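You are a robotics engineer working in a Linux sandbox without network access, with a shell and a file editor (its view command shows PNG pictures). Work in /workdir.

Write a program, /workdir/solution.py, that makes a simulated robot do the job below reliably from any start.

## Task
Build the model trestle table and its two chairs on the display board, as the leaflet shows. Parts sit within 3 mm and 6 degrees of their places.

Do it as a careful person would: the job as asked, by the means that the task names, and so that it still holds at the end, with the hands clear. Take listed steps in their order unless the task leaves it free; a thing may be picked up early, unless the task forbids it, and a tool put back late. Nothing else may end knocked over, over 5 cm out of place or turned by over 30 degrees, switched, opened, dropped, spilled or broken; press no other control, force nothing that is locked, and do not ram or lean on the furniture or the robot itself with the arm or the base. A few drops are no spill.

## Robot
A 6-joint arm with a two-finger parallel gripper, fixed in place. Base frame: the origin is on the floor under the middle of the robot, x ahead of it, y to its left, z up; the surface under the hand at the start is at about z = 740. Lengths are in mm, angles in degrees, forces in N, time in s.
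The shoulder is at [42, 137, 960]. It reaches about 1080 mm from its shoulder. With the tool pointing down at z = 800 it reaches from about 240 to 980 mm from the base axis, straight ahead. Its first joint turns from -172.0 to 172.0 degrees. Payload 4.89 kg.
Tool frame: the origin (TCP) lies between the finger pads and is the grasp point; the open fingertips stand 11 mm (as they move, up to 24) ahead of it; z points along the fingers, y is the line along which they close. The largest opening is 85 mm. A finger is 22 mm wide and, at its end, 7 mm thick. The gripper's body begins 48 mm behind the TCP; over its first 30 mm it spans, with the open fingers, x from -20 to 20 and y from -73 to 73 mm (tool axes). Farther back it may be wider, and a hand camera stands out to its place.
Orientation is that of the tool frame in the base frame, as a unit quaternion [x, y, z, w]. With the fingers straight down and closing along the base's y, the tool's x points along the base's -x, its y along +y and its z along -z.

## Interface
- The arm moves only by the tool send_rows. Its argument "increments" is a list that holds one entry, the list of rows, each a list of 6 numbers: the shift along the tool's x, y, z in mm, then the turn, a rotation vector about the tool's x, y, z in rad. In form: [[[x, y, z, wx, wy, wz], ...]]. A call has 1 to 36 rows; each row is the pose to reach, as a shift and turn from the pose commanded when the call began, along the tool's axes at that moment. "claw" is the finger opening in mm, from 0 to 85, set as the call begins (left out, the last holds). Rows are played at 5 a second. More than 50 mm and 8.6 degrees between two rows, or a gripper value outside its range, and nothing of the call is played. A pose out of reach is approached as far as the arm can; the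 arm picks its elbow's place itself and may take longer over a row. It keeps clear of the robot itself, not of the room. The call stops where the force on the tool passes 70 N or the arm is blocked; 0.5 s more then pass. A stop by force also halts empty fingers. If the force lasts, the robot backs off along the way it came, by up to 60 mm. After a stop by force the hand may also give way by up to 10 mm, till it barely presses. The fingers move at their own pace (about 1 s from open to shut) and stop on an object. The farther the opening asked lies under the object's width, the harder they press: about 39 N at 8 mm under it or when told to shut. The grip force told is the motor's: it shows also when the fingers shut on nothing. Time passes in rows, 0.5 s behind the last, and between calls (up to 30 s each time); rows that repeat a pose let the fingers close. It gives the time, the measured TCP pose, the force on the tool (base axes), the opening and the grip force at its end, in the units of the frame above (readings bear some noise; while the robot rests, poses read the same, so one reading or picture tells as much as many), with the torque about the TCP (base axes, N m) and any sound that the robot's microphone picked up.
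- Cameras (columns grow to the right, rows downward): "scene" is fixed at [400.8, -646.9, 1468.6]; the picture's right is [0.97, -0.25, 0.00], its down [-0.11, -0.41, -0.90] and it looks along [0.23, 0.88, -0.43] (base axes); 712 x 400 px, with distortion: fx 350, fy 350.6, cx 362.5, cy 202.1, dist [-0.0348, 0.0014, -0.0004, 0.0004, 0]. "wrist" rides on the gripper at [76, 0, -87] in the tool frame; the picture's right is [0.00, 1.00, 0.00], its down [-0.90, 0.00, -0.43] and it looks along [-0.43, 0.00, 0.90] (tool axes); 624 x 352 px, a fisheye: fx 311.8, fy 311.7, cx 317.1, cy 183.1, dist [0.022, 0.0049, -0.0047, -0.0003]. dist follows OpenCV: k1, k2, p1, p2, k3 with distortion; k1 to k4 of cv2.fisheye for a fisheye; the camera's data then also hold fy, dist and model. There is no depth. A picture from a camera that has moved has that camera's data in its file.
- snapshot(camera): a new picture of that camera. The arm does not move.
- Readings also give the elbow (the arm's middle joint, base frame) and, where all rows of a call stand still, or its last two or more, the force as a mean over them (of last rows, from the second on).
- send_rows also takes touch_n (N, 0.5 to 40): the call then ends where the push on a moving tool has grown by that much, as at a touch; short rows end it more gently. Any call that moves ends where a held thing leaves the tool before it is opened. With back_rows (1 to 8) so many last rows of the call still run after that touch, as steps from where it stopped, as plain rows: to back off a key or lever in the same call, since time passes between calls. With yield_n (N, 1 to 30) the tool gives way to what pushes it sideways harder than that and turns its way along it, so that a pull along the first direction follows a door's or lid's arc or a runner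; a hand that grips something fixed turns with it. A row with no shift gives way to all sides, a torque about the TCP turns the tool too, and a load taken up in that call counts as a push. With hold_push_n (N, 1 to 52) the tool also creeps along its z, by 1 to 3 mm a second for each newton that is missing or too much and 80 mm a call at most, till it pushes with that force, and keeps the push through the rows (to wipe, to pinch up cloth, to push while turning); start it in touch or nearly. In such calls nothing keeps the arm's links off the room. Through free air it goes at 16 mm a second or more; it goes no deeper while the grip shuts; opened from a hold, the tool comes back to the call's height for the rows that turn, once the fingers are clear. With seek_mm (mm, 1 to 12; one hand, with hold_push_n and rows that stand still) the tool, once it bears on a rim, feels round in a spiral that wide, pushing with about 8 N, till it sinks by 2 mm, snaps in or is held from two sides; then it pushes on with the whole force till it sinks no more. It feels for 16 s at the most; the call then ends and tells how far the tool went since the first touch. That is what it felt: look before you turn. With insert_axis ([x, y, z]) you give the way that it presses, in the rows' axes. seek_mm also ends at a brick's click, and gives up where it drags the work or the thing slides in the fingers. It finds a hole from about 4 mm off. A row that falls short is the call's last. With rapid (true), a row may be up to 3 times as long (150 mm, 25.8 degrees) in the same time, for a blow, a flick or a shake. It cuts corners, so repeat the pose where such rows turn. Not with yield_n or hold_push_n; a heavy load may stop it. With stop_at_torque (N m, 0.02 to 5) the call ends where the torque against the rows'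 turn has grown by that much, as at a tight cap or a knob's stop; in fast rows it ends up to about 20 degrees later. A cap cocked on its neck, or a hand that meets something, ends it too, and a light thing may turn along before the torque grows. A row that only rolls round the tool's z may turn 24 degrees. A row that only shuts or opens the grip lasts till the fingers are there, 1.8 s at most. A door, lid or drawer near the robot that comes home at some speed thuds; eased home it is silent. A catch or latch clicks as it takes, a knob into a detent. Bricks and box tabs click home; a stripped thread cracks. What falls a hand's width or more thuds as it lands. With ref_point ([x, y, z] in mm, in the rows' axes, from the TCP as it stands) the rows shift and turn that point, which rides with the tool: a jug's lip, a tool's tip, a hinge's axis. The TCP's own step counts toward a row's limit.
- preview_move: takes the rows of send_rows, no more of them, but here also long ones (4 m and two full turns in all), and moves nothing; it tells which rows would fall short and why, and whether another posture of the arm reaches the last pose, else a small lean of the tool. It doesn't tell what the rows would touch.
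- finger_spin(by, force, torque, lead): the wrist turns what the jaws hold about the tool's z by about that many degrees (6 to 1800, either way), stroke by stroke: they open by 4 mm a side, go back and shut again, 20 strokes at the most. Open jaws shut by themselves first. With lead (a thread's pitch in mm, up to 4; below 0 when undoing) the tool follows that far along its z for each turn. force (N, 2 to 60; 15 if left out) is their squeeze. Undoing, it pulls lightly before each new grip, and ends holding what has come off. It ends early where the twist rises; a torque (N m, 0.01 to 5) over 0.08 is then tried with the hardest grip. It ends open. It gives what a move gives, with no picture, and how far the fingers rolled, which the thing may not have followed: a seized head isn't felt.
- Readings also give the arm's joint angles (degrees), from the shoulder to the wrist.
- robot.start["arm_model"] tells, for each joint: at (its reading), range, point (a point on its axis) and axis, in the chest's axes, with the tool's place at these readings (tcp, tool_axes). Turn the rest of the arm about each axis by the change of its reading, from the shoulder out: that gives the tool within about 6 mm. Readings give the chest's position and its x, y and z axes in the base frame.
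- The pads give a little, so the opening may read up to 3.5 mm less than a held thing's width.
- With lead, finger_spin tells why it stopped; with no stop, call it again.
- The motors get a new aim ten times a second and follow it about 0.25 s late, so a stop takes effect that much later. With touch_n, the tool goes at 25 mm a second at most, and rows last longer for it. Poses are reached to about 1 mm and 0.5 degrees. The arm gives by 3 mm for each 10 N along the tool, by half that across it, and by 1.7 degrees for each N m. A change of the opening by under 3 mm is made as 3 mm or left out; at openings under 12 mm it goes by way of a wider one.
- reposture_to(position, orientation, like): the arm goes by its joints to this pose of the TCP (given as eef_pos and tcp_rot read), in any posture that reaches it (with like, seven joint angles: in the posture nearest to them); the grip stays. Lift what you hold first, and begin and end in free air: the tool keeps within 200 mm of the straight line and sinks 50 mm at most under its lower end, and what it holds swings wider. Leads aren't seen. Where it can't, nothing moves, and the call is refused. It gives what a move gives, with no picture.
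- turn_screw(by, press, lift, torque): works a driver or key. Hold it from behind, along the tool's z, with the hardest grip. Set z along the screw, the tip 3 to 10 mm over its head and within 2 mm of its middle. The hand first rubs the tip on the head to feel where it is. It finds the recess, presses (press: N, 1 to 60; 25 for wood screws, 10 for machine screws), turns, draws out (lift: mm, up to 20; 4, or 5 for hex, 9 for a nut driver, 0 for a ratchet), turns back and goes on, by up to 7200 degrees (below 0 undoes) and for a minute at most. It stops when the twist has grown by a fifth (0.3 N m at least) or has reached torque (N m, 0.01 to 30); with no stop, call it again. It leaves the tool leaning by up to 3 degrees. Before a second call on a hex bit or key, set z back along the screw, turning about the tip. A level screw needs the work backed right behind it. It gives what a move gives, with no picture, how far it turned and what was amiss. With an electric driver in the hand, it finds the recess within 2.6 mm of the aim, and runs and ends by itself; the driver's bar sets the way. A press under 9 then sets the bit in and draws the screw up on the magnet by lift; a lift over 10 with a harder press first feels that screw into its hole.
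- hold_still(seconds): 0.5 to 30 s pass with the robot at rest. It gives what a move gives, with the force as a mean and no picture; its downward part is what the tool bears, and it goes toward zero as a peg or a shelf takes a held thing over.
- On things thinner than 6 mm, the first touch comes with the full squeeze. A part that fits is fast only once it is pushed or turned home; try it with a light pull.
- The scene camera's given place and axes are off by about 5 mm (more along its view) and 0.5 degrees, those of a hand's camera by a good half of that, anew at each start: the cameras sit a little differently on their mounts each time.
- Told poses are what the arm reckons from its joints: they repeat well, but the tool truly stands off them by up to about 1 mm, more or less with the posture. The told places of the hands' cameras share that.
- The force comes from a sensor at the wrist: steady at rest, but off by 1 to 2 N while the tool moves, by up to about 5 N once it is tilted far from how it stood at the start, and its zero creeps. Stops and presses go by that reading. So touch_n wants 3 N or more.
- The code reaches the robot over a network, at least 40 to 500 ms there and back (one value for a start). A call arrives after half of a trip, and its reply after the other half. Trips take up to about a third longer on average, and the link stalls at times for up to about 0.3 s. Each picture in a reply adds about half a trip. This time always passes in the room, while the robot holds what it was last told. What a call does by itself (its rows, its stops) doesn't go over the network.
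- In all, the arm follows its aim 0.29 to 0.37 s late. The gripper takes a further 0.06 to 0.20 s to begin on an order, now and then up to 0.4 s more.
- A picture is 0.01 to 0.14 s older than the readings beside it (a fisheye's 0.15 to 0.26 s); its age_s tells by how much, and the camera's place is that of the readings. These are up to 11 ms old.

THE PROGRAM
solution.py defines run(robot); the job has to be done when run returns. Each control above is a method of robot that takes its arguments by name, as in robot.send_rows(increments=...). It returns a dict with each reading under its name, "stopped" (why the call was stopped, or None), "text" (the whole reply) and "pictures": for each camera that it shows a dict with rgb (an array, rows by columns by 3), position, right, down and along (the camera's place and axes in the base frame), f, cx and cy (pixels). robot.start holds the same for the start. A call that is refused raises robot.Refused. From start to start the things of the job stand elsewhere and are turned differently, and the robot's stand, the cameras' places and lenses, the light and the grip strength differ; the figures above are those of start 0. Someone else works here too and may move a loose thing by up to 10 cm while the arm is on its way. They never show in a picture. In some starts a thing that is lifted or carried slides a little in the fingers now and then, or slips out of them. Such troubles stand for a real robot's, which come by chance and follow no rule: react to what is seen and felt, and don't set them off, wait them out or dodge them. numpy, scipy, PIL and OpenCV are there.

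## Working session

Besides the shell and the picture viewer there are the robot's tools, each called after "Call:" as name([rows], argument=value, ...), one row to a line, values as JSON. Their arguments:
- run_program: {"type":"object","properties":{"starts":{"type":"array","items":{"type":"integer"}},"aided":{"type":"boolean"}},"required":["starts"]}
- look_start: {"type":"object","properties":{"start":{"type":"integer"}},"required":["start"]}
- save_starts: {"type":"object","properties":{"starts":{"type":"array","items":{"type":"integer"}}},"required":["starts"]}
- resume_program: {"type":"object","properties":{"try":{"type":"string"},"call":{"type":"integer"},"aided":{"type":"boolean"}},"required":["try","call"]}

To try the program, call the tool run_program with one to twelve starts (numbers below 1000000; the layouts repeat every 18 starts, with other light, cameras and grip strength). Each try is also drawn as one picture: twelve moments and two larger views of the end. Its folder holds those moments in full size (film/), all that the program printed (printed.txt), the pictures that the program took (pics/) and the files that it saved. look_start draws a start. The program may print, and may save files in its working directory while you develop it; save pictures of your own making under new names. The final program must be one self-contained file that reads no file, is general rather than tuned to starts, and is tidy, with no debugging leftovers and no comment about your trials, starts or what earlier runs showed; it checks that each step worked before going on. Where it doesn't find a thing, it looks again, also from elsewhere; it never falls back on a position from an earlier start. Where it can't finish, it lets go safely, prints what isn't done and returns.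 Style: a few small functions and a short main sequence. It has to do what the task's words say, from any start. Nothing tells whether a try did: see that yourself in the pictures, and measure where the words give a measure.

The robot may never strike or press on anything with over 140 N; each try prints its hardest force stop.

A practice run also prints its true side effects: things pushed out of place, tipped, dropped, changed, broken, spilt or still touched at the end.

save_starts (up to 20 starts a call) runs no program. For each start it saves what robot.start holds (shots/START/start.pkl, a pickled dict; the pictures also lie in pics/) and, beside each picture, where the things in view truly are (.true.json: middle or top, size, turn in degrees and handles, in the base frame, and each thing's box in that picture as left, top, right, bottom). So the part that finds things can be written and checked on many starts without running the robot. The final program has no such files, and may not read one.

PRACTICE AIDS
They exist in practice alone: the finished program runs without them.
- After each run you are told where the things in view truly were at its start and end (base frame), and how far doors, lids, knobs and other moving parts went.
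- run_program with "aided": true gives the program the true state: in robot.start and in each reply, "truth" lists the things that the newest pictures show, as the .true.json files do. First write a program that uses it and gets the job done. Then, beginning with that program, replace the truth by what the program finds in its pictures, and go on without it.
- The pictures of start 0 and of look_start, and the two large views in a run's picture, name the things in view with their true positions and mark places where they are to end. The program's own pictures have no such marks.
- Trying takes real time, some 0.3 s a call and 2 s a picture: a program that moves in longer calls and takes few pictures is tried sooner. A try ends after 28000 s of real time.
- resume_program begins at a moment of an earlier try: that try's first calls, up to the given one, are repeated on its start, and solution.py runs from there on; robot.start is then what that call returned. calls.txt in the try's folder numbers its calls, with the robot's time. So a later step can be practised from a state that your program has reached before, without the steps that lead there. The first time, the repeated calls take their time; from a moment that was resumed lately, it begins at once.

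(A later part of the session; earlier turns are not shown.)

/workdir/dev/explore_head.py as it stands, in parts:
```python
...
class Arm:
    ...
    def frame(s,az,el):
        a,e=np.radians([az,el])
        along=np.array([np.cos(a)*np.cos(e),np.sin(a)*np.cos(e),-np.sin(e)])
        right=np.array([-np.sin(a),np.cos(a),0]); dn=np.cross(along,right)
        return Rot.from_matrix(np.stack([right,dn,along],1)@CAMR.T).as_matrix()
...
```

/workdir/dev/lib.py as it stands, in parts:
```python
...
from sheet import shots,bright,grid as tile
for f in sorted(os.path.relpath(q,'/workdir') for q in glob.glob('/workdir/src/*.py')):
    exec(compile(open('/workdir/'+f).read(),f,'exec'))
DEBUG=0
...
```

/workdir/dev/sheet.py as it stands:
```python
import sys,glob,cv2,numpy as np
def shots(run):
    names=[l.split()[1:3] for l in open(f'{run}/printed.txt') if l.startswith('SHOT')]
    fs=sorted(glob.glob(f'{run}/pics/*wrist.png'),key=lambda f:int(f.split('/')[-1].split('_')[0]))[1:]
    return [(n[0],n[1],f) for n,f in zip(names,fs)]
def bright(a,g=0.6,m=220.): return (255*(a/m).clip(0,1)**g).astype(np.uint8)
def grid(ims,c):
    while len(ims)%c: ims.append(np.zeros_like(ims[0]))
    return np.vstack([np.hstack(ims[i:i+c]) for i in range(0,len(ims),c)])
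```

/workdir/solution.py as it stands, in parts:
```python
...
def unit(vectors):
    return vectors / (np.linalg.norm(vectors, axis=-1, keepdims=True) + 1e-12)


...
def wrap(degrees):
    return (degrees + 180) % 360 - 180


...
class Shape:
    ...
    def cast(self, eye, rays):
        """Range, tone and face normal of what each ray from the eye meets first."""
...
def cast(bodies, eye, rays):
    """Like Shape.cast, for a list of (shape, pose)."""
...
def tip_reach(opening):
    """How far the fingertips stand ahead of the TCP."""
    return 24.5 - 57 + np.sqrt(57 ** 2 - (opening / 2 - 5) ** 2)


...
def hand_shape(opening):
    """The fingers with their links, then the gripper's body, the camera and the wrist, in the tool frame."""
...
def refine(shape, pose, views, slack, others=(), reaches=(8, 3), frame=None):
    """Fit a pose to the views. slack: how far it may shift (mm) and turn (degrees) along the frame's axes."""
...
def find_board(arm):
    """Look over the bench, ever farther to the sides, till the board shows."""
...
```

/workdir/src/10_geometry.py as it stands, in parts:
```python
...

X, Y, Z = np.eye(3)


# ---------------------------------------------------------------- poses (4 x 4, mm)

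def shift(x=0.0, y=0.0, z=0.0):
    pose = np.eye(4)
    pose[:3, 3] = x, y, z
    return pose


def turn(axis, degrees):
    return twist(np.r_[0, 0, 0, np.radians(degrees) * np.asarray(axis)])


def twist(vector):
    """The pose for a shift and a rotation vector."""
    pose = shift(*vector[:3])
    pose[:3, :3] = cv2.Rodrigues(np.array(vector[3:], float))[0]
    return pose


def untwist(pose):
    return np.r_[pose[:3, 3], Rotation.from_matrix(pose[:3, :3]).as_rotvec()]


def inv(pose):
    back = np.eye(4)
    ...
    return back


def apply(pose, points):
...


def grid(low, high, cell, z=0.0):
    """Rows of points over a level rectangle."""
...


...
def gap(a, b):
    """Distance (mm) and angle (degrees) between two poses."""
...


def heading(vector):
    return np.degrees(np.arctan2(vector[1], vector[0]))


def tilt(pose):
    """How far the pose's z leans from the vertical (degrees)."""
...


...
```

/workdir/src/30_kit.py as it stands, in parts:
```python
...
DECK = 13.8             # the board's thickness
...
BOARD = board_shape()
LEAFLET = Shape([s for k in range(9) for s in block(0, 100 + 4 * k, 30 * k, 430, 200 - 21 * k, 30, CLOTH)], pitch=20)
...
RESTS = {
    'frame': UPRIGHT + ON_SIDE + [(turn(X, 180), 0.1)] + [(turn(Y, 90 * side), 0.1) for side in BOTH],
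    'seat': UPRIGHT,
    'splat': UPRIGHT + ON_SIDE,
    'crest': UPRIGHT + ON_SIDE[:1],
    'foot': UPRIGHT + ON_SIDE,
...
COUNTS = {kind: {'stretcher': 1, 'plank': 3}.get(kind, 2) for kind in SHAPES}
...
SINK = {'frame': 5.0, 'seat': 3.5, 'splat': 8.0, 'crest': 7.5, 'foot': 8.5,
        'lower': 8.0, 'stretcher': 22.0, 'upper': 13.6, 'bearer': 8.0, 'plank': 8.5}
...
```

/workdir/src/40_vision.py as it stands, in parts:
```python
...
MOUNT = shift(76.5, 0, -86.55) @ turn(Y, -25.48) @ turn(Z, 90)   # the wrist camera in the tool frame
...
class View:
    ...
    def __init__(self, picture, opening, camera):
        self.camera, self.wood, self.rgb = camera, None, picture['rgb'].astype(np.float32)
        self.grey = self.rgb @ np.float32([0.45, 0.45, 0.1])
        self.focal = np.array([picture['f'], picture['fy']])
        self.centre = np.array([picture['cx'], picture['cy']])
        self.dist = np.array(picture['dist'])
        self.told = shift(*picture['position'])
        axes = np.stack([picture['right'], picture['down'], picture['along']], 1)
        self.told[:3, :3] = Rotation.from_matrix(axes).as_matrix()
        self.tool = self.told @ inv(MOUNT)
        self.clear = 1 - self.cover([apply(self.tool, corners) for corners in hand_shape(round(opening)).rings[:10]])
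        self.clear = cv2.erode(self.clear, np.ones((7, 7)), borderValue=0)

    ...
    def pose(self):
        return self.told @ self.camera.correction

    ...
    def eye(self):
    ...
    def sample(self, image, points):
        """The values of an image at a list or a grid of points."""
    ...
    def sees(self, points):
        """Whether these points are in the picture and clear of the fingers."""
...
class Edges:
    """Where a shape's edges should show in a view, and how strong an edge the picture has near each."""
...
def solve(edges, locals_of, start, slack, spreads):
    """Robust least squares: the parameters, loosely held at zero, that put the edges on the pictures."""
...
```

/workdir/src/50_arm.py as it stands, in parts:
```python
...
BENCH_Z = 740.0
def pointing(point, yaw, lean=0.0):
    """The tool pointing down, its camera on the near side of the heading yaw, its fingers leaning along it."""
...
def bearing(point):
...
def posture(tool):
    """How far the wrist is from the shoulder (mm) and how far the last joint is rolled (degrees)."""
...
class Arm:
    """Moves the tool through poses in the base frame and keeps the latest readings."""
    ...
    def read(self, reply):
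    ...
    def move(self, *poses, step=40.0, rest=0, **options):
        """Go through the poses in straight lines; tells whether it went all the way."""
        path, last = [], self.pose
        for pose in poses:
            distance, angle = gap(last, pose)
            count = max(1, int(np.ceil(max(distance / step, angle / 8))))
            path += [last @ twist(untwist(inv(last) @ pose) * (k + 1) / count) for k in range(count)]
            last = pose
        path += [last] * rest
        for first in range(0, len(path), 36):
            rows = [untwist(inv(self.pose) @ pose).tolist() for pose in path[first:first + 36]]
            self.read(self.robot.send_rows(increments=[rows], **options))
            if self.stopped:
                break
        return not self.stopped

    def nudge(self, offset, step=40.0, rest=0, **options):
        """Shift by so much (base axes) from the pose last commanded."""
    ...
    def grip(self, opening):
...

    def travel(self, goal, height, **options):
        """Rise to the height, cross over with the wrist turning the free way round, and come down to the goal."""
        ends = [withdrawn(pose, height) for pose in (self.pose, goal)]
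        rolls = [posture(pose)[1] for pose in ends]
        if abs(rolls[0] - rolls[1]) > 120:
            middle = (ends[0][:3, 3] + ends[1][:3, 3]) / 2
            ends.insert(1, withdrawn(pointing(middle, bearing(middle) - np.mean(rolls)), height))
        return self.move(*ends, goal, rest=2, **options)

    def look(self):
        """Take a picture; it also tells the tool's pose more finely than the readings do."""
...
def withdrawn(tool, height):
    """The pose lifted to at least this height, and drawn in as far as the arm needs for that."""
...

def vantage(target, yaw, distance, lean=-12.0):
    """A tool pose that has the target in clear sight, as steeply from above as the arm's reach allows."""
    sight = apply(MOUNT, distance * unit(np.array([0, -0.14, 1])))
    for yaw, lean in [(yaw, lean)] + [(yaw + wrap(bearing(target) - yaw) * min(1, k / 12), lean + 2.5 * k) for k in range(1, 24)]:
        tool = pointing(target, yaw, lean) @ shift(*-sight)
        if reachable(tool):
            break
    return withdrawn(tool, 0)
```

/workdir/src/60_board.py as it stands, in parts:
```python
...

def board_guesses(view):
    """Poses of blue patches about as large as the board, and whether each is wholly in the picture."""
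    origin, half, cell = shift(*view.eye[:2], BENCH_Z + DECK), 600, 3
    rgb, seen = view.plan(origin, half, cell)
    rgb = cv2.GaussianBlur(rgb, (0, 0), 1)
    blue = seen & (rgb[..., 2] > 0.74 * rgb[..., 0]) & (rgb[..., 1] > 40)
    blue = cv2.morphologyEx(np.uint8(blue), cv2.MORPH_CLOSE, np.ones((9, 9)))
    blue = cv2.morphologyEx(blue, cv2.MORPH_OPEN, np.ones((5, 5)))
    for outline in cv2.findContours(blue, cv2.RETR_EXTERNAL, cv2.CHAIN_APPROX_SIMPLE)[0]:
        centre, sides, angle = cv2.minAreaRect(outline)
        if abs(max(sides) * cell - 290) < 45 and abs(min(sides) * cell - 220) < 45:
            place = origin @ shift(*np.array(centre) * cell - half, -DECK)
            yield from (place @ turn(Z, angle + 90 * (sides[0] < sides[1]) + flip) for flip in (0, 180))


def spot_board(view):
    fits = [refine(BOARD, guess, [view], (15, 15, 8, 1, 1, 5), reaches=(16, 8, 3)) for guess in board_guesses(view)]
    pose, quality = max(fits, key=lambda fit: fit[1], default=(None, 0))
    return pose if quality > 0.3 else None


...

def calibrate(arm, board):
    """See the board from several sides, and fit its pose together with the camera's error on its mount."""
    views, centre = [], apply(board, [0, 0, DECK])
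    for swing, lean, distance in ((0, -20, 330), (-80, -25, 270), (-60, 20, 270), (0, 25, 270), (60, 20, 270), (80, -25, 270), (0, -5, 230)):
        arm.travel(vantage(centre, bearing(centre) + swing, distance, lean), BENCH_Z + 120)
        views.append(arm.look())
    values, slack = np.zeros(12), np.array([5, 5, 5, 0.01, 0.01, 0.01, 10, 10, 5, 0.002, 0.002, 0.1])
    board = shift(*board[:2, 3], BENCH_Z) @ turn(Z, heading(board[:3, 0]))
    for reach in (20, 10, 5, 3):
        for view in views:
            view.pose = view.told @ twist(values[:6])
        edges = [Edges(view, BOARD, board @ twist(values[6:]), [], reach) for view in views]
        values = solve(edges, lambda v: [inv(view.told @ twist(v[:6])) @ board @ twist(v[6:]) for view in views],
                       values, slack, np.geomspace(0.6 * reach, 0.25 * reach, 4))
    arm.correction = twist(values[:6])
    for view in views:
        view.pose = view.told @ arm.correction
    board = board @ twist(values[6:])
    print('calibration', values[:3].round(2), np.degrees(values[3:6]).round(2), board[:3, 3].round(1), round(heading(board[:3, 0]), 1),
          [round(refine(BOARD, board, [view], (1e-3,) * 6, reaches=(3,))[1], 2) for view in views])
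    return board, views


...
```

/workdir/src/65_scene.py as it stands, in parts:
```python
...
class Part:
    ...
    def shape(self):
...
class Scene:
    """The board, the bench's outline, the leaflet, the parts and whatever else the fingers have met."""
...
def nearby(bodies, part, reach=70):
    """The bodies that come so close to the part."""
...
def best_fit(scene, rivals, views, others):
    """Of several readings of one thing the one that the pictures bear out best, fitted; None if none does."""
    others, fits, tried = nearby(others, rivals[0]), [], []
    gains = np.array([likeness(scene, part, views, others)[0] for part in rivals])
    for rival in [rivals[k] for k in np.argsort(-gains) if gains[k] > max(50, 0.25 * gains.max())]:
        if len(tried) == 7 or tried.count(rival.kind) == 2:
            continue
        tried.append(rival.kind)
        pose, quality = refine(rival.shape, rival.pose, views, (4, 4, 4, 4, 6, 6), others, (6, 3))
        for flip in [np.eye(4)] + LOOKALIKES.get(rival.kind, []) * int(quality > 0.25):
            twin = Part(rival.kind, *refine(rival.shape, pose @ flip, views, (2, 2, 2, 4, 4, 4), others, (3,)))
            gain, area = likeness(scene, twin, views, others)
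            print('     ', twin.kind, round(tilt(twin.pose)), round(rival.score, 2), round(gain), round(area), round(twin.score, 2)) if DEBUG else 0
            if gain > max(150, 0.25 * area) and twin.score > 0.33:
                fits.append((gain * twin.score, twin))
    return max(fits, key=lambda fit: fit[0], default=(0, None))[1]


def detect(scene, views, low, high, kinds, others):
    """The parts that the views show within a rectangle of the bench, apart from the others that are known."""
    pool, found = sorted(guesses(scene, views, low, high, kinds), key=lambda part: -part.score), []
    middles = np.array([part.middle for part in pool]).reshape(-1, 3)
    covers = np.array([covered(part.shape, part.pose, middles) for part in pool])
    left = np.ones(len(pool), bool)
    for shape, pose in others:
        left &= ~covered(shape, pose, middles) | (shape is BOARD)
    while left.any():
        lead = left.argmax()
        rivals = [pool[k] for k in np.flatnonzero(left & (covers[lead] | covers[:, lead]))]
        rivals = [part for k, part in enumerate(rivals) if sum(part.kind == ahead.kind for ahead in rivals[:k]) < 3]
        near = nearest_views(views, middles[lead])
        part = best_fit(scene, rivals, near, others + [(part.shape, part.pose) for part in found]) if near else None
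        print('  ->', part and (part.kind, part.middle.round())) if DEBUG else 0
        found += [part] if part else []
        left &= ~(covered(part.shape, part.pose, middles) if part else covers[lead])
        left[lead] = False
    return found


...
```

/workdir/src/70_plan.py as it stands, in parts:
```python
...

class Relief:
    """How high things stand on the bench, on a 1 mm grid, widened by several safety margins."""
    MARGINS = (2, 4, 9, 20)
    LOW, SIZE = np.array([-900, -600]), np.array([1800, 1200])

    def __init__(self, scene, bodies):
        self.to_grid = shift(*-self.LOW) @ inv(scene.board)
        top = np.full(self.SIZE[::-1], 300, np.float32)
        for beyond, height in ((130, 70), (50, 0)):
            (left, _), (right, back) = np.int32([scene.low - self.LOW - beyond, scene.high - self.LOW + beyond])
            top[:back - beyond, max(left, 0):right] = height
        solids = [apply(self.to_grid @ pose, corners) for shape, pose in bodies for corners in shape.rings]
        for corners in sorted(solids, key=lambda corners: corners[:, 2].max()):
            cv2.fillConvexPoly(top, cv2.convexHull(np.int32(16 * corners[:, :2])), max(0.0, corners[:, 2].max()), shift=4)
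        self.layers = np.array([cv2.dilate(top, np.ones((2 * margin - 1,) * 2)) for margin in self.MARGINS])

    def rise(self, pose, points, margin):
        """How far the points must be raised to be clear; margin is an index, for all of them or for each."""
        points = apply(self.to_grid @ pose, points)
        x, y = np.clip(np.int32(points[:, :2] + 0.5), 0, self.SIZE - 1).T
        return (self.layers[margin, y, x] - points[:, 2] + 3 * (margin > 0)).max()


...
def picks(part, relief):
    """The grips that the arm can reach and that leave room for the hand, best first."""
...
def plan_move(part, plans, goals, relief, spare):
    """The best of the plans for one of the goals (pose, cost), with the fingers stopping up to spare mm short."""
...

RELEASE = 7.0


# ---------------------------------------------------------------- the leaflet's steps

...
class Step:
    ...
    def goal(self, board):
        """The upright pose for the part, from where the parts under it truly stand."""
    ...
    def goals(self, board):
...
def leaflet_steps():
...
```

View /tmp/o.png

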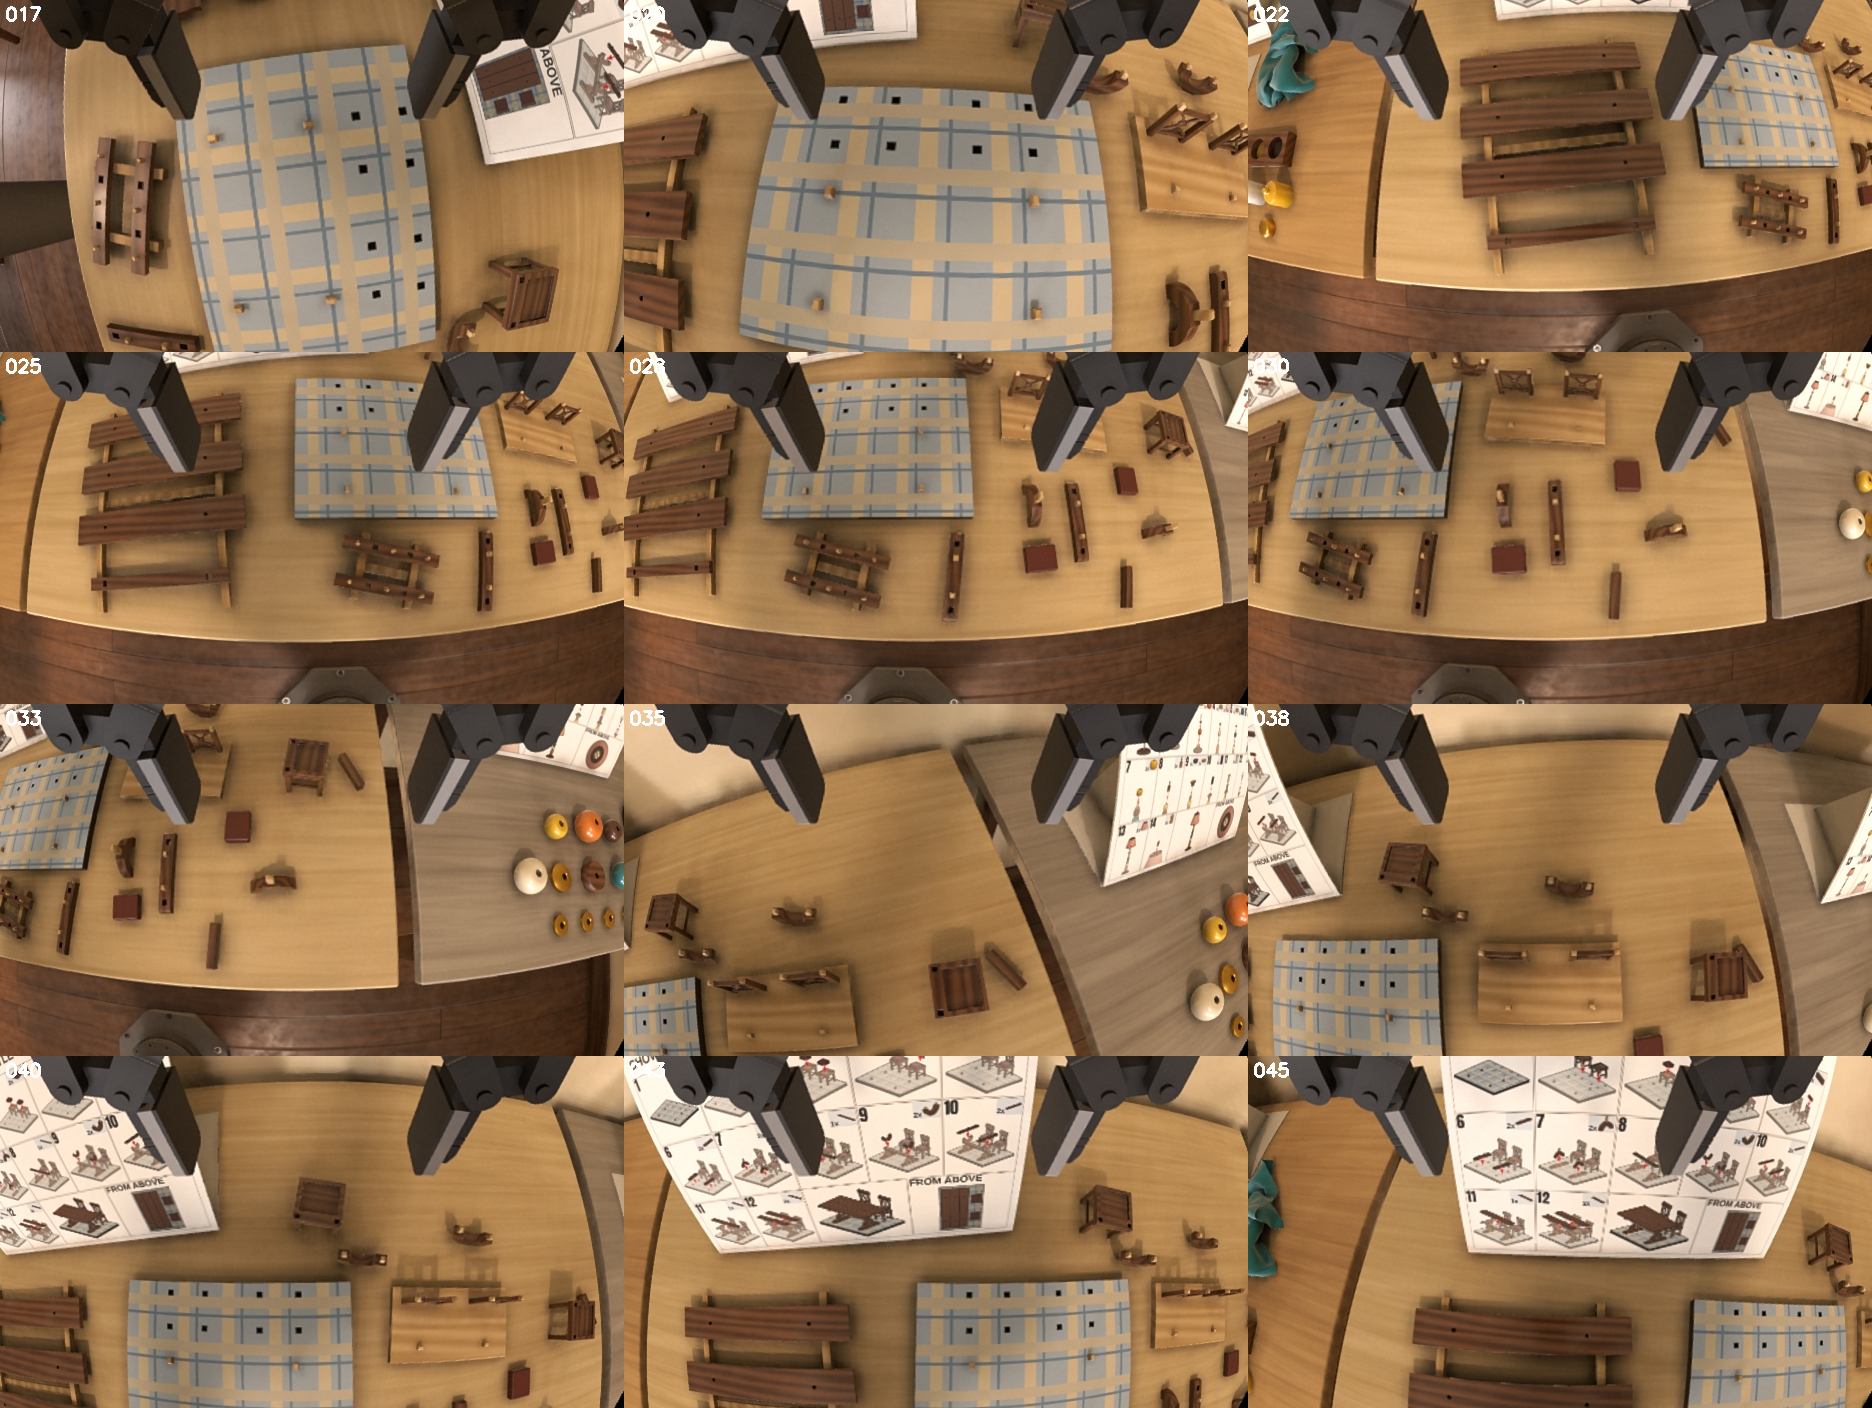

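```bash
cd /workdir && python - <<'EOF'
import re
def sub(path, old, new, count=1):
    s=open(path).read(); assert old in s, (path, old); open(path,'w').write(s.replace(old,new,count))

open('src/00_head.py','w').write('''"""Builds the model trestle table and its two chairs on the display board.

The wrist camera is calibrated on the board, and the parts are found by fitting their shapes to its
pictures. Each part is then gripped, measured in the fingers, lowered into its joint by touch and checked.
"""
''')
sub('src/10_geometry.py','X, Y, Z = np.eye(3)\n','''X, Y, Z = np.eye(3)


class Trouble(Exception):
    """The job can't go on."""
''')
sub('src/10_geometry.py','def heading(vector):','''def between(a, b, step):
    """Poses along the straight way from a to b, at most a step and 8 degrees apart; b is the last."""
    distance, angle = gap(a, b)
    count = max(1, int(np.ceil(max(distance / step, angle / 8))))
    return [a @ twist(untwist(inv(a) @ b) * (k + 1) / count) for k in range(count)]


def heading(vector):''')
sub('src/40_vision.py',"        self.tool = self.told @ inv(MOUNT)\n","        self.tool, self.fix = self.told @ inv(MOUNT), np.eye(4)\n")
sub('src/40_vision.py',"return self.told @ self.camera.correction","return self.fix @ self.told @ self.camera.correction")
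sub('src/50_arm.py','''        path, last = [], self.pose
        for pose in poses:
            distance, angle = gap(last, pose)
            count = max(1, int(np.ceil(max(distance / step, angle / 8))))
            path += [last @ twist(untwist(inv(last) @ pose) * (k + 1) / count) for k in range(count)]
            last = pose
        path += [last] * rest
''','''        path = [pose for a, b in zip((self.pose, *poses), poses) for pose in between(a, b, step)] + [poses[-1]] * rest
''')
sub('src/50_arm.py','''    def travel(self, goal, height, **options):
        """Rise to the height, cross over with the wrist turning the free way round, and come down to the goal."""
        ends = [withdrawn(pose, height) for pose in (self.pose, goal)]
        rolls = [posture(pose)[1] for pose in ends]
        if abs(rolls[0] - rolls[1]) > 120:
            middle = (ends[0][:3, 3] + ends[1][:3, 3]) / 2
            ends.insert(1, withdrawn(pointing(middle, bearing(middle) - np.mean(rolls)), height))
        return self.move(*ends, goal, rest=2, **options)
''','''    def travel(self, goal, height, **options):
        """Rise to the height, cross over and come down to the goal."""
        rise, fall = (withdrawn(pose, min(pose[2, 3] + 50, height)) for pose in (self.pose, goal))
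        return self.move(rise, *crossing(self.pose, goal, height), fall, goal, rest=2, **options)
''')
sub('src/50_arm.py','''def vantage(''','''def crossing(start, goal, height):
    """The way at this height from over one pose to over another, with the wrist turning the free way round."""
    ends = [withdrawn(pose, height) for pose in (start, goal)]
    rolls = [posture(pose)[1] for pose in ends]
    if abs(rolls[0] - rolls[1]) > 120:
        middle = (ends[0][:3, 3] + ends[1][:3, 3]) / 2
        ends.insert(1, withdrawn(pointing(middle, bearing(middle) - 12 - np.mean(rolls)), height))
    return ends[:1] + [withdrawn(pose, 0) for a, b in zip(ends, ends[1:]) for pose in between(a, b, 39)]


def vantage(''')

s=open('src/60_board.py').read()
a=s.index('def board_guesses'); b=s.index('def spot_board')
s=s[:a]+'''def board_guesses(view):
    """Poses of blue patches about as large as the board."""
    low, cell = view.eye[:2] - 600, 3
    points = grid(low, low + 1200, cell, BENCH_Z + DECK)
    rgb = cv2.GaussianBlur(view.sample(view.rgb, points), (0, 0), 1)
    blue = view.sees(points) & (rgb[..., 2] > 0.74 * rgb[..., 0]) & (rgb[..., 1] > 40)
    blue = cv2.morphologyEx(np.uint8(blue), cv2.MORPH_CLOSE, np.ones((9, 9)))
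    blue = cv2.morphologyEx(blue, cv2.MORPH_OPEN, np.ones((5, 5)))
    for outline in cv2.findContours(blue, cv2.RETR_EXTERNAL, cv2.CHAIN_APPROX_SIMPLE)[0]:
        centre, sides, angle = cv2.minAreaRect(outline)
        if abs(max(sides) * cell - 290) < 45 and abs(min(sides) * cell - 220) < 45:
            place = shift(*low + np.array(centre) * cell, BENCH_Z)
            yield from (place @ turn(Z, angle + 90 * (sides[0] < sides[1]) + flip) for flip in (0, 180))


'''+s[b:]
a=s.index('def calibrate')
s=s[:a]+'''def calibrate(camera, board, views, reaches):
    """Fit the board's pose together with the camera's error on its mount."""
    values = np.r_[untwist(camera.correction), np.zeros(6)]
    slack = np.array([5, 5, 5, 0.01, 0.01, 0.01, 10, 10, 5, 0.002, 0.002, 0.1])
    for reach in reaches:
        edges = [Edges(view, BOARD, board @ twist(values[6:]), [], reach) for view in views]
        values = solve(edges, lambda v: [inv(view.told @ twist(v[:6])) @ board @ twist(v[6:]) for view in views],
                       values, slack, np.geomspace(0.6 * reach, 0.25 * reach, 4))
        camera.correction = twist(values[:6])
    return board @ twist(values[6:])


def circle_board(arm, board):
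    """Pictures of the board from several sides."""
    views, centre = [], apply(board, [0, 0, DECK])
    for swing, lean, distance in ((0, -20, 330), (-80, -25, 270), (-60, 20, 270), (0, 25, 270), (60, 20, 270),
                                  (80, -25, 270), (0, -5, 230)):
        arm.travel(vantage(centre, bearing(centre) + swing, distance, lean), BENCH_Z + 120)
        views.append(arm.look())
    return views


def survey(arm, board, offset=0.0):
    """Overlapping pictures of the bench all round the board."""
    views = []
    for y, xs in ((-170, (-350, -130, 90, 290, 480)), (130, (480, 290, 90, -130, -330))):
        for x in xs:
            arm.travel(vantage(apply(board, [x + offset, y - abs(offset), 0]), heading(board[:3, 1]), 400), BENCH_Z + 230)
            views.append(arm.look())
    return views
'''
open('src/60_board.py','w').write(s)
sub('src/65_scene.py',"round(twin.score, 2)) if DEBUG else 0","round(twin.score, 2)) if DEBUG else 0  #DBG")
sub('src/65_scene.py',"part.middle.round())) if DEBUG else 0","part.middle.round())) if DEBUG else 0  #DBG")
sub('src/70_plan.py',"RELEASE = 7.0\n\n\n","")
sub('src/70_plan.py',"class Relief:","RELEASE = 7.0           # how much wider than a part the fingers open to let it go\n\n\nclass Relief:")
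EOF
cat > /tmp/rollchk.py <<'EOF'
import sys; sys.path.insert(0,'/workdir/dev')
from lib import *
for d in (0,100,-100):
    p=[600,400,900]; print(d, posture(pointing(p,bearing(p)+d)))
EOF
python /tmp/rollchk.py; grep -n "sound\|text" -r runs/007_start5/printed.txt | head -5; head -30 runs/006_start5/printed.txt | cut -c1-220
```

```text
0 (np.float64(587.4220774538979), np.float64(-11.501946753658391))
100 (np.float64(587.4220774538979), np.float64(-111.50194675365839))
-100 (np.float64(587.4220774538979), np.float64(88.49805324634163))
err [-0.03 -0.24  0.17 -0.11  0.04 -0.12]
err [-0.17 -0.39 -0.13 -0.11  0.04 -0.01]
err [ 0.51  0.35 -0.53  0.24 -0.34 -0.01]
err [-0.17 -0.39  0.27 -0.07  0.15 -0.01]
fit [ 0.13 -0.42 -0.19  0.01 -0.   -0.01] 0.7151507778478131 tool [ 0.6   1.49  0.29 -0.07  0.14 -0.04]
at [773.4 229.5 806.4] F [ 0.  -0.1  0.4] T [0.02, 0.01, 0.02] w 75.2 0.0 None 
grip [773.4 229.6 806.5] F [ 0.1 -0.2  1.2] T [0.03, 0.01, 0.01] w 56.0 41.1 None 
time: 15.0
eef_pos: [773.4, 229.6, 806.5]
tcp_rot: [0.933, -0.361, 0.001, 0.001]
wrist_force: [0.1, -0.2, 1.2]
mean force: [0.1, 0.02, 0.78]
ft_torque: [0.03, 0.01, 0.01]
width: 56.0
gripper_force: 41.1
joint angles: [7.6, 45.8, 0.0, 76.1, 121.9, 90.2, -130.1]
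elbow: [361.1, 47.0, 1256.0]
joints allow a turn about the tool's z of: [300.0, -40.0]
chest position: [0.2, 0.0, 960.1]
chest axes: [[1.0, 0.0, 0.0], [0.0, 1.0, 0.0], [0.0, 0.0, 1.0]]
lift [773.1 229.7 866.4] F [ 0.7  0.1 -0.5] T [-0.01, 0.11, -0.01] w 56.0 40.3 None 
held [ 0.88  0.82 -0.13 -0.16 -0.29 -0.02] 0.647154295994873
board [ 0.02  0.08 -0.25  0.07  0.06  0.06] 0.6826986326817983
(0, 0) start [ 0.27 -0.13  2.27 -0.15 -0.01  0.18] end [ 0.33  0.41 -5.03 -0.05 -0.05  0.18] [1.1 0.1 1. ] stopped in row 9: the force on the tool changed by as much as was asked; the commanded pose now lies on the row's
time: 25.5
eef_pos: [519.3, 642.2, 815.7]
tcp_rot: [-0.384, 0.923, 0.003, -0.001]
wrist_force: [1.1, 0.1, 1.0]
ft_torque: [0.04, 0.11, 0.01]
width: 56.0
```

```bash
cd /workdir && python - <<'EOF'
def sub(path, old, new, count=1):
    s=open(path).read(); assert old in s, (path, old); open(path,'w').write(s.replace(old,new,count))
sub('src/50_arm.py','''    for yaw, lean in [(yaw, lean)] + [(yaw + wrap(bearing(target) - yaw) * min(1, k / 12), lean + 2.5 * k) for k in range(1, 24)]:
        tool = pointing(target, yaw, lean) @ shift(*-sight)
''','''    swing = wrap(yaw - bearing(target))
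    for k in range(24):
        tool = pointing(target, yaw - (swing - np.clip(swing, -25, 25)) * min(1, k / 12), lean + 2.5 * k) @ shift(*-sight)
''')
s=open('src/65_scene.py').read()
s+='''

def settled(part, views, others):
    """The part's pose, squared up with the bench if it rests on it as good as flat."""
    corners = apply(part.pose, part.shape.corners)
    for rotation, _ in RESTS[part.kind]:
        level = part.pose @ inv(rotation)
        level = shift(*part.middle) @ turn(Z, heading(level[:3, 0])) @ rotation @ shift(*-part.shape.middle)
        if abs(apply(level, part.shape.corners) - corners).max() < 1.5:
            gap_under = apply(level, part.shape.corners)[:, 2].min() - BENCH_Z
            on_bench = gap_under < 2
            return refine(part.shape, shift(z=-gap_under * on_bench) @ level, views,
                          (2, 2, 0.1 if on_bench else 2, 0.05, 0.05, 3), others, (3,))[0]
    return part.pose


def track(scene, part, views):
    """Fit a loose part anew; tells whether it is still there."""
    fit = best_fit(scene, [part], views, scene.bodies(part))
    if fit:
        part.pose, part.score = settled(fit, views, nearby(scene.bodies(part), fit)), fit.score
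    return bool(fit)


def complete(scene, views, low, high):
    """Add the parts that are missing from the scene, as far as the views show them within a rectangle."""
    for _ in range(2):
        lacking = {kind: count - sum(part.kind == kind for part in scene.parts) for kind, count in COUNTS.items()}
        kinds, surplus = [kind for kind in lacking if lacking[kind]], False
        for part in sorted(detect(scene, views, low, high, kinds, scene.bodies()), key=lambda part: -part.score):
            surplus |= not lacking[part.kind]
            if lacking[part.kind]:
                lacking[part.kind] -= 1
                scene.parts.append(part)
        if not surplus or not any(lacking.values()):
            break
'''
open('src/65_scene.py','w').write(s)
EOF
cat > src/80_hands.py <<'EOF'


# ---------------------------------------------------------------- looking, taking and putting

STANDOFF = 40.0         # how far back from a grip the hand stops to look


class Worker:
    """The arm at the bench, with what it knows of the scene and what it holds."""

    def __init__(self, arm, scene):
        self.arm, self.scene = arm, scene
        self.held, self.grasp = None, None      # the part in the fingers, and its pose in the tool frame

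    def load(self):
        """Points of the hand and of what it holds, in the tool frame."""
        points = hand_shape(round(self.arm.width)).points
        return np.vstack([points, apply(self.grasp, self.held.shape.points)]) if self.held else points

    def go(self, goal, **options):
        """Travel to a pose, over everything that stands on the way."""
        relief, points = Relief(self.scene, self.scene.bodies(self.held)), self.load()
        hang = max(pose[2, 3] - apply(pose, points)[:, 2].min() for pose in (self.arm.pose, goal))
        for height in BENCH_Z + hang + np.arange(90, 330, 20):
            if all(relief.rise(pose, points, 3) < -10 for pose in crossing(self.arm.pose, goal, height)):
                break
        return self.arm.travel(goal, height, **options)

    def bodies(self, view, *without):
        """All that may show in a picture, the hand too."""
        return self.scene.bodies(*without) + [(hand_shape(round(self.arm.width)), view.fix @ view.tool)]

    def look_at_board(self):
        """A picture, with the arm's own small error taken out by means of the board in it."""
        view = self.arm.look()
        if self.held:
            self.held.pose = view.tool @ self.grasp
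        others = [body for body in self.bodies(view) if body[0] is not BOARD]
        board, quality = refine(BOARD, self.scene.board, [view], (1, 1, 0.7, 0.1, 0.1, 0.2), others, (4, 3),
                                shift(*view.tool[:3, 3]))
        view.fix = self.scene.board @ inv(board)
        dbg('fix', tw(inv(view.tool) @ view.fix @ view.tool), quality)  #DBG
        return view

    def views_of(self, part, distance=210):
        """Two close pictures from different sides, where least stands in the way."""
        others, options = self.scene.bodies(part), []
        relief, points = Relief(self.scene, others), apply(part.pose, part.shape.points[::5])
        for swing in (-45, 45, -75, 75, -15, 15):
            for farther in range(0, 200, 20):
                tool = vantage(part.middle, bearing(part.middle) + swing, distance + farther)
                if relief.rise(tool, self.load(), 3) < -10:
                    break
            eye = apply(tool, MOUNT[:3, 3])
            hidden = cast(others, eye, unit(points - eye))[0] < np.linalg.norm(points - eye, axis=1) - 1
            options.append((hidden.mean() + farther / 300 + abs(abs(swing) - 45) / 200, swing, tool))
        pairs = [(a, b) for a, b in product(options, options) if b[1] - a[1] >= 60]
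        views = []
        for _, _, tool in min(pairs, key=lambda pair: pair[0][0] + pair[1][0]):
            self.go(tool, claw=85)
            views.append(self.arm.look())
        return views

    def inspect(self, part):
        """Measure a loose part from close by; if it is gone, look for it round about. Tells whether it was there."""
        views = self.views_of(part, max(210, 1.1 * np.linalg.norm(part.shape.high - part.shape.low)))
        before = part.pose  #DBG
        if track(self.scene, part, views):
            dbg('inspect', part.kind, tw(inv(before) @ part.pose), part.score, 'z', part.pose[2, 3] - BENCH_Z, 'tilt', tilt(part.pose))  #DBG
            return True
        print(f'the {part.kind} is not where it was')
        self.search(part)
        return False

    def search(self, part):
        """Forget a part, and look for it round about its last place."""
        views, centre = self.views_of(part, 340), apply(inv(self.scene.board), part.middle)[:2]
        self.scene.parts.remove(part)
        complete(self.scene, views, np.maximum(centre - 230, self.scene.low), np.minimum(centre + 230, self.scene.high))

    def take(self, part, plan):
        """Grip a part and lift it; tells whether it is in the fingers."""
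        arm = self.arm
        self.go(part.pose @ plan.grip @ shift(z=-STANDOFF), claw=plan.opening)
        view = arm.look()
        pose, quality = refine(part.shape, part.pose, [view], (1.5, 1.5, 0.3, 0.2, 0.2, 1.5), self.bodies(view, part), (6, 3))
        dbg('pregrasp', tw(inv(part.pose) @ pose), quality)  #DBG
        if quality < 0.3 or gap(pose, part.pose)[0] > 3:
            return False
        part.pose, tool = pose, pose @ plan.grip
        arm.move(tool, step=4, rest=1, touch_n=5)
        dbg('down', tw(inv(tool) @ arm.pose), arm.force, arm.stopped)  #DBG
        if gap(arm.pose, tool)[0] > 2.5:
            arm.move(tool @ shift(z=-STANDOFF))
            return False
        arm.grip(max(0, plan.width - 10))
        dbg('grip', plan.width, arm.width, arm.reply['gripper_force'], arm.force)  #DBG
        self.held, self.grasp = part, centred(inv(arm.pose) @ part.pose, plan.grip)
        if abs(arm.width - plan.width) < 3.5 and arm.move(withdrawn(arm.pose, arm.pose[2, 3] + 20), step=5):
            return True
        self.let_go(plan.opening)
        return False

    def let_go(self, opening):
        """Open the fingers and draw them back."""
        self.arm.grip(min(85, opening))
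        self.held.pose, self.held = self.arm.pose @ self.grasp, None
        self.arm.move(withdrawn(self.arm.pose @ shift(z=-STANDOFF), 0), step=10, rest=2)

    def measure_held(self, view):
        """Fit the held part's pose in the fingers; tells whether the picture shows it there."""
        part, tool = self.held, view.fix @ view.tool
        pose, quality = refine(part.shape, tool @ self.grasp, [view], (1.2, 0.6, 0.5, 0.7, 1.5, 0.7), self.bodies(view, part),
                               (8, 4, 3), tool @ shift(z=tip_reach(self.arm.width) - 8))
        dbg('held', tw(inv(tool) @ pose @ inv(self.grasp)), quality)  #DBG
        self.grasp, part.pose = inv(tool) @ pose, pose
        return quality > 0.25

    def measure_built(self, part, view):
        """Fit a built part's pose once more, if enough of it shows."""
        pose, quality = refine(part.shape, part.pose, [view], (0.4, 0.4, 0.1, 0.1, 0.1, 0.5), self.bodies(view, part), (4, 3))
        dbg('under', part.kind, tw(inv(view.tool) @ pose @ inv(part.pose) @ view.tool), quality)  #DBG
        if quality > 0.35:
            part.pose = pose

    def aim(self, step, plan):
        """Look, and tell the tool pose that puts the held part in its place; None if the part is lost."""
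        view = self.look_at_board()
        if not self.measure_held(view):
            return None
        for under in step.on:
            self.measure_built(under.part, view)
        goal = min((goal for goal, _ in step.goals(self.scene.board)), key=lambda goal: gap(goal, plan.goal)[1])
        return inv(view.fix) @ goal @ inv(self.grasp)

    def fit(self, step, plan):
        """Carry the held part over its place and lower it into its joint; tells whether it went in."""
        arm, sink = self.arm, SINK[step.kind]
        if not self.go(shift(z=sink + 20) @ plan.goal @ inv(self.grasp)):
            return False
        tool = self.aim(step, plan)
        for offset in ((0, 0), (0, 0), (1.3, 0), (-1.3, 0), (0, 1.3), (0, -1.3)):
            if tool is None or not arm.move(shift(z=sink + 5) @ tool, step=5, rest=2):
                return False
            before = tool  #DBG
            tool = self.aim(step, plan)
            if tool is None:
                return False
            dbg('aim', tw(inv(before) @ tool))  #DBG
            aimed = tool @ shift(*offset)
            arm.move(shift(z=sink + 1.5) @ aimed, shift(z=plan.short - 2.5 * (plan.short == 0)) @ aimed, step=1.5, rest=1, touch_n=5)
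            dbg('insert', offset, 'short', arm.pose[2, 3] - aimed[2, 3], arm.force, arm.reply['ft_torque'], (arm.stopped or '')[:30], arm.reply.get('sound'))  #DBG
            if arm.pose[2, 3] - aimed[2, 3] < plan.short + 2:
                if not plan.short:
                    arm.nudge([0, 0, -2], step=1, rest=2)
                    dbg('press', arm.pose[2, 3] - aimed[2, 3], arm.force, arm.reply['ft_torque'], arm.reply.get('sound'))  #DBG
                    arm.nudge([0, 0, 2], step=1, rest=1)
                return True
        return False

    def verify(self, step, part):
        """Whether a part that was just let go sits in its place."""
        view = self.look_at_board()
        part.pose, quality = refine(part.shape, part.pose, [view], (0.7, 0.7, 1, 1, 1, 1), self.bodies(view, part), (6, 3))
        distance, angle = min(gap(goal, part.pose) for goal, _ in step.goals(self.scene.board))
        dbg('verify', min((tw(inv(goal) @ part.pose) for goal, _ in step.goals(self.scene.board)), key=np.linalg.norm), quality)  #DBG
        return quality > 0.25 and distance < 2 and angle < 3.5


def centred(grasp, grip):
    """A part's pose in the tool frame once the closing fingers have squared and centred it."""
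    error = untwist(grasp @ grip)
    return twist(error * [1, 0, 1, 0, 1, 0]) @ inv(grip)
EOF
cat > src/90_main.py <<'EOF'


# ---------------------------------------------------------------- the job

def set_up(arm):
    """Find the board, calibrate the camera on it, and find the parts."""
    board = find_board(arm)
    board = shift(*board[:2, 3], BENCH_Z) @ turn(Z, heading(board[:3, 0]))
    close = circle_board(arm, board)
    board = calibrate(arm.camera, board, close, (20, 10, 5, 3))
    wide = survey(arm, board)
    scene = Scene(calibrate(arm.camera, board, close + wide, (5, 3)), wide)
    complete(scene, wide, scene.low, scene.high)
    return scene


def plan_step(scene, step, part):
    relief = Relief(scene, scene.bodies(part))
    return plan_move(part, picks(part, relief), step.goals(scene.board), relief, 5 if step.kind == 'plank' else 0)


def build(worker, step):
    """Do one step of the leaflet."""
    scene = worker.scene
    for _ in range(3):
        loose = [part for part in scene.parts if part.kind == step.kind and not part.built]
        plans = [(plan_step(scene, step, part), part) for part in loose]
        part = min(plans, key=lambda pair: pair[0].cost if pair[0] else np.inf)[1]
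        if not worker.inspect(part):
            continue
        plan = plan_step(scene, step, part)
        dbg('plan', step.kind, tw(plan.grip), plan.width, plan.opening, plan.cost, plan.short)  #DBG
        if worker.take(part, plan):
            if not worker.fit(step, plan):
                raise Trouble('no fit')
            worker.let_go(plan.width + RELEASE)
            ok = worker.verify(step, part)
            dbg('VERIFIED', ok)  #DBG
            part.built, step.part = True, part
            return
    raise Trouble(f'the {step.kind} could not be fitted')


def run(robot):
    arm, steps = Arm(robot), leaflet_steps()
    worker = resume(arm, steps) or Worker(arm, set_up(arm))  #DBG
    for step in steps:
        if step.part: continue  #DBG
        checkpoint(worker, steps)  #DBG
        build(worker, step)
    arm.move(withdrawn(arm.pose, BENCH_Z + 300))
EOF
cat > dev/dbg.py <<'EOF'

import pickle, os, time
DEBUG = 0
np.set_printoptions(precision=2, suppress=True, linewidth=200)
def tw(T): return untwist(T) * [1, 1, 1, 57.3, 57.3, 57.3]
CALLS = [0]
def dbg(*a):
    print(f'[{CALLS[0]}]', *[round(float(x), 2) if isinstance(x, (float, np.floating)) else x for x in a], flush=True)
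class Counting:
    def __init__(self, robot): self._r = robot
    def __getattr__(self, name):
        f = getattr(self._r, name)
        if name in ('start', 'Refused'): return f
        def g(*a, **k):
            CALLS[0] += 1
            return f(*a, **k)
        return g
def state_of(worker, steps):
    sc = worker.scene
    return dict(calls=CALLS[0], correction=worker.arm.camera.correction, tint=worker.arm.camera.tint, offset=worker.arm.offset,
                board=sc.board, low=sc.low, high=sc.high, leaflet=[p for s, p in sc.fixtures if s is LEAFLET],
                parts=[(p.kind, p.pose, p.score, p.built) for p in sc.parts],
                steps=[sc.parts.index(s.part) if s.part in sc.parts else None for s in steps])
STATES = []
def checkpoint(worker, steps):
    STATES.append(state_of(worker, steps))
    pickle.dump(STATES, open('states.pkl', 'wb'))
    dbg('=== step', sum(bool(s.part) for s in steps), 'cpu', round(time.process_time()))
def scene_of(st, steps):
    sc = Scene.__new__(Scene)
    sc.board, sc.low, sc.high = st['board'], st['low'], st['high']
    sc.fixtures = [(BOARD, sc.board)] + [(LEAFLET, p) for p in st['leaflet']]
    sc.parts = [Part(*p) for p in st['parts']]
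    for s, k in zip(steps, st['steps']): s.part = None if k is None else sc.parts[k]
    return sc
RESUME = None
def resume(arm, steps):
    arm.robot = Counting(arm.robot)
    if RESUME is None: return None
    st = pickle.loads(RESUME)
    CALLS[0] = st['calls']
    arm.camera.correction, arm.camera.tint, arm.offset = st['correction'], st['tint'], st['offset']
    arm.read(arm.reply)
    return Worker(arm, scene_of(st, steps))
EOF
cat > dev/mk.py <<'EOF'
"""mk.py            -> debug build;  mk.py final -> stripped build;  mk.py RUN K -> debug build resuming at checkpoint K of RUN"""
import sys,glob,pickle,re
src=''.join(open(f).read() for f in sorted(glob.glob('/workdir/src/*.py')))
if sys.argv[1:]==['final']:
    src=''.join(l for l in src.splitlines(True) if not l.rstrip().endswith('#DBG'))
    src=re.sub(r'#FINAL ','',src)
else:
    src+=open('/workdir/dev/dbg.py').read()
    if len(sys.argv)>2:
        st=pickle.load(open(f'/workdir/runs/{sys.argv[1]}/states.pkl','rb'))[int(sys.argv[2])]
        src+=f'RESUME = {pickle.dumps(st)!r}\n'; print('resume at call',st['calls'])
compile(src,'solution.py','exec')
open('/workdir/solution.py','w').write(src)
EOF
python - <<'EOF'
s=open('/workdir/dev/lib.py').read()
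s=s.replace("DEBUG=0\n","exec(open('/workdir/dev/dbg.py').read())\n")
open('/workdir/dev/lib.py','w').write(s)
EOF
python dev/mk.py
```

```text
(no output)
```

Call:
run_program(starts=[13])

```text
start 13: the program crashed; ended at 145 s after 54 calls; force stops 0; side effects: none; picture: runs/011_start13/film.png
truly, at the start (base frame, mm): table foot middle [632.0, 190.0, 750.0], turned 137.0 degrees; lower arch middle [601.0, 254.0, 766.0], turned 140.0 degrees; upper arch middle [716.0, 463.0, 759.0], turned -144.0 degrees; table bearer middle [340.0, 360.0, 760.0], turned 32.0 degrees; chair frame middle [865.0, 155.0, 769.0], turned 37.0 degrees; chair splat middle [730.0, 370.0, 776.0], turned -50.0 degrees; crest rail middle [615.0, 71.0, 748.0], turned -139.0 degrees; leather seat middle [745.0, 166.0, 747.0], turned 44.0 degrees; table foot middle [459.0, 263.0, 750.0], turned -51.0 degrees; lower arch middle [723.0, 74.0, 766.0], turned -130.0 degrees; upper arch middle [844.0, 371.0, 759.0], turned -149.0 degrees; table bearer middle [381.0, 385.0, 760.0], turned 32.0 degrees; chair frame middle [724.0, 543.0, 769.0], turned 126.0 degrees; chair splat middle [792.0, 297.0, 776.0], turned -50.0 degrees; crest rail middle [917.0, 115.0, 748.0], turned 71.0 degrees; leather seat middle [555.0, 197.0, 747.0], turned 139.0 degrees
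truly, at the end (base frame, mm): table foot middle [632.0, 190.0, 750.0], turned 137.0 degrees; lower arch middle [601.0, 254.0, 766.0], turned 140.0 degrees; upper arch middle [716.0, 463.0, 759.0], turned -144.0 degrees; table bearer middle [340.0, 360.0, 760.0], turned 32.0 degrees; chair frame middle [865.0, 155.0, 769.0], turned 37.0 degrees; chair splat middle [730.0, 370.0, 776.0], turned -50.0 degrees; crest rail middle [615.0, 71.0, 748.0], turned -139.0 degrees; leather seat middle [745.0, 166.0, 747.0], turned 44.0 degrees; table foot middle [459.0, 263.0, 750.0], turned -51.0 degrees; lower arch middle [723.0, 74.0, 766.0], turned -130.0 degrees; upper arch middle [844.0, 371.0, 759.0], turned -149.0 degrees; table bearer middle [381.0, 385.0, 760.0], turned 32.0 degrees; chair frame middle [724.0, 543.0, 769.0], turned 126.0 degrees; chair splat middle [792.0, 297.0, 776.0], turned -50.0 degrees; crest rail middle [917.0, 115.0, 748.0], turned 71.0 degrees; leather seat middle [555.0, 197.0, 747.0], turned 139.0 degrees
[36] === step 0 cpu 21
[40] inspect frame [-0.55 -0.29  0.19 -0.14  0.36 -0.18] 0.77 z 0.02 tilt 0.0
[40] plan frame [   0.      0.     65.78  127.29 -127.29    0.  ] 55.4 69.4 2.02 0.0
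[42] pregrasp [0. 0. 0. 0. 0. 0.] 0.0
[46] inspect frame [ 0.04  0.17 -0.   -0.    0.   -0.04] 0.8 z 0.02 tilt 0.0
[46] plan frame [   0.      0.     65.78  127.29 -127.29    0.  ] 55.4 69.4 2.02 0.0
[48] pregrasp [0. 0. 0. 0. 0. 0.] 0.0
[52] inspect frame [ 0.09 -0.19 -0.01 -0.    0.    0.02] 0.82 z 0.01 tilt 0.0
[52] plan frame [   0.      0.     65.78  127.29 -127.29    0.  ] 55.4 69.4 2.02 0.0
[54] pregrasp [0. 0. 0. 0. 0. 0.] 0.0
Traceback (most recent call last):
  File "solution.py", line 1311, in run
    build(worker, step)
    ~~~~~^^^^^^^^^^^^^^
  File "solution.py", line 1302, in build
    raise Trouble(f'the {step.kind} could not be fitted')
<run_path>.Trouble: the frame could not be fitted
```

```bash
cd /workdir && python - <<'EOF'
def sub(path, old, new, count=1):
    s=open(path).read(); assert old in s, (path, old); open(path,'w').write(s.replace(old,new,count))
sub('src/80_hands.py','''    def bodies(self, view, *without):
        """All that may show in a picture, the hand too."""
        return self.scene.bodies(*without) + [(hand_shape(round(self.arm.width)), view.fix @ view.tool)]

''','')
sub('src/80_hands.py','self.bodies(view, part)','self.scene.bodies(part)',9)
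sub('src/80_hands.py','self.bodies(view)','self.scene.bodies()',9)
EOF
python dev/mk.py 011_start13 0
```

```text
resume at call 36
```

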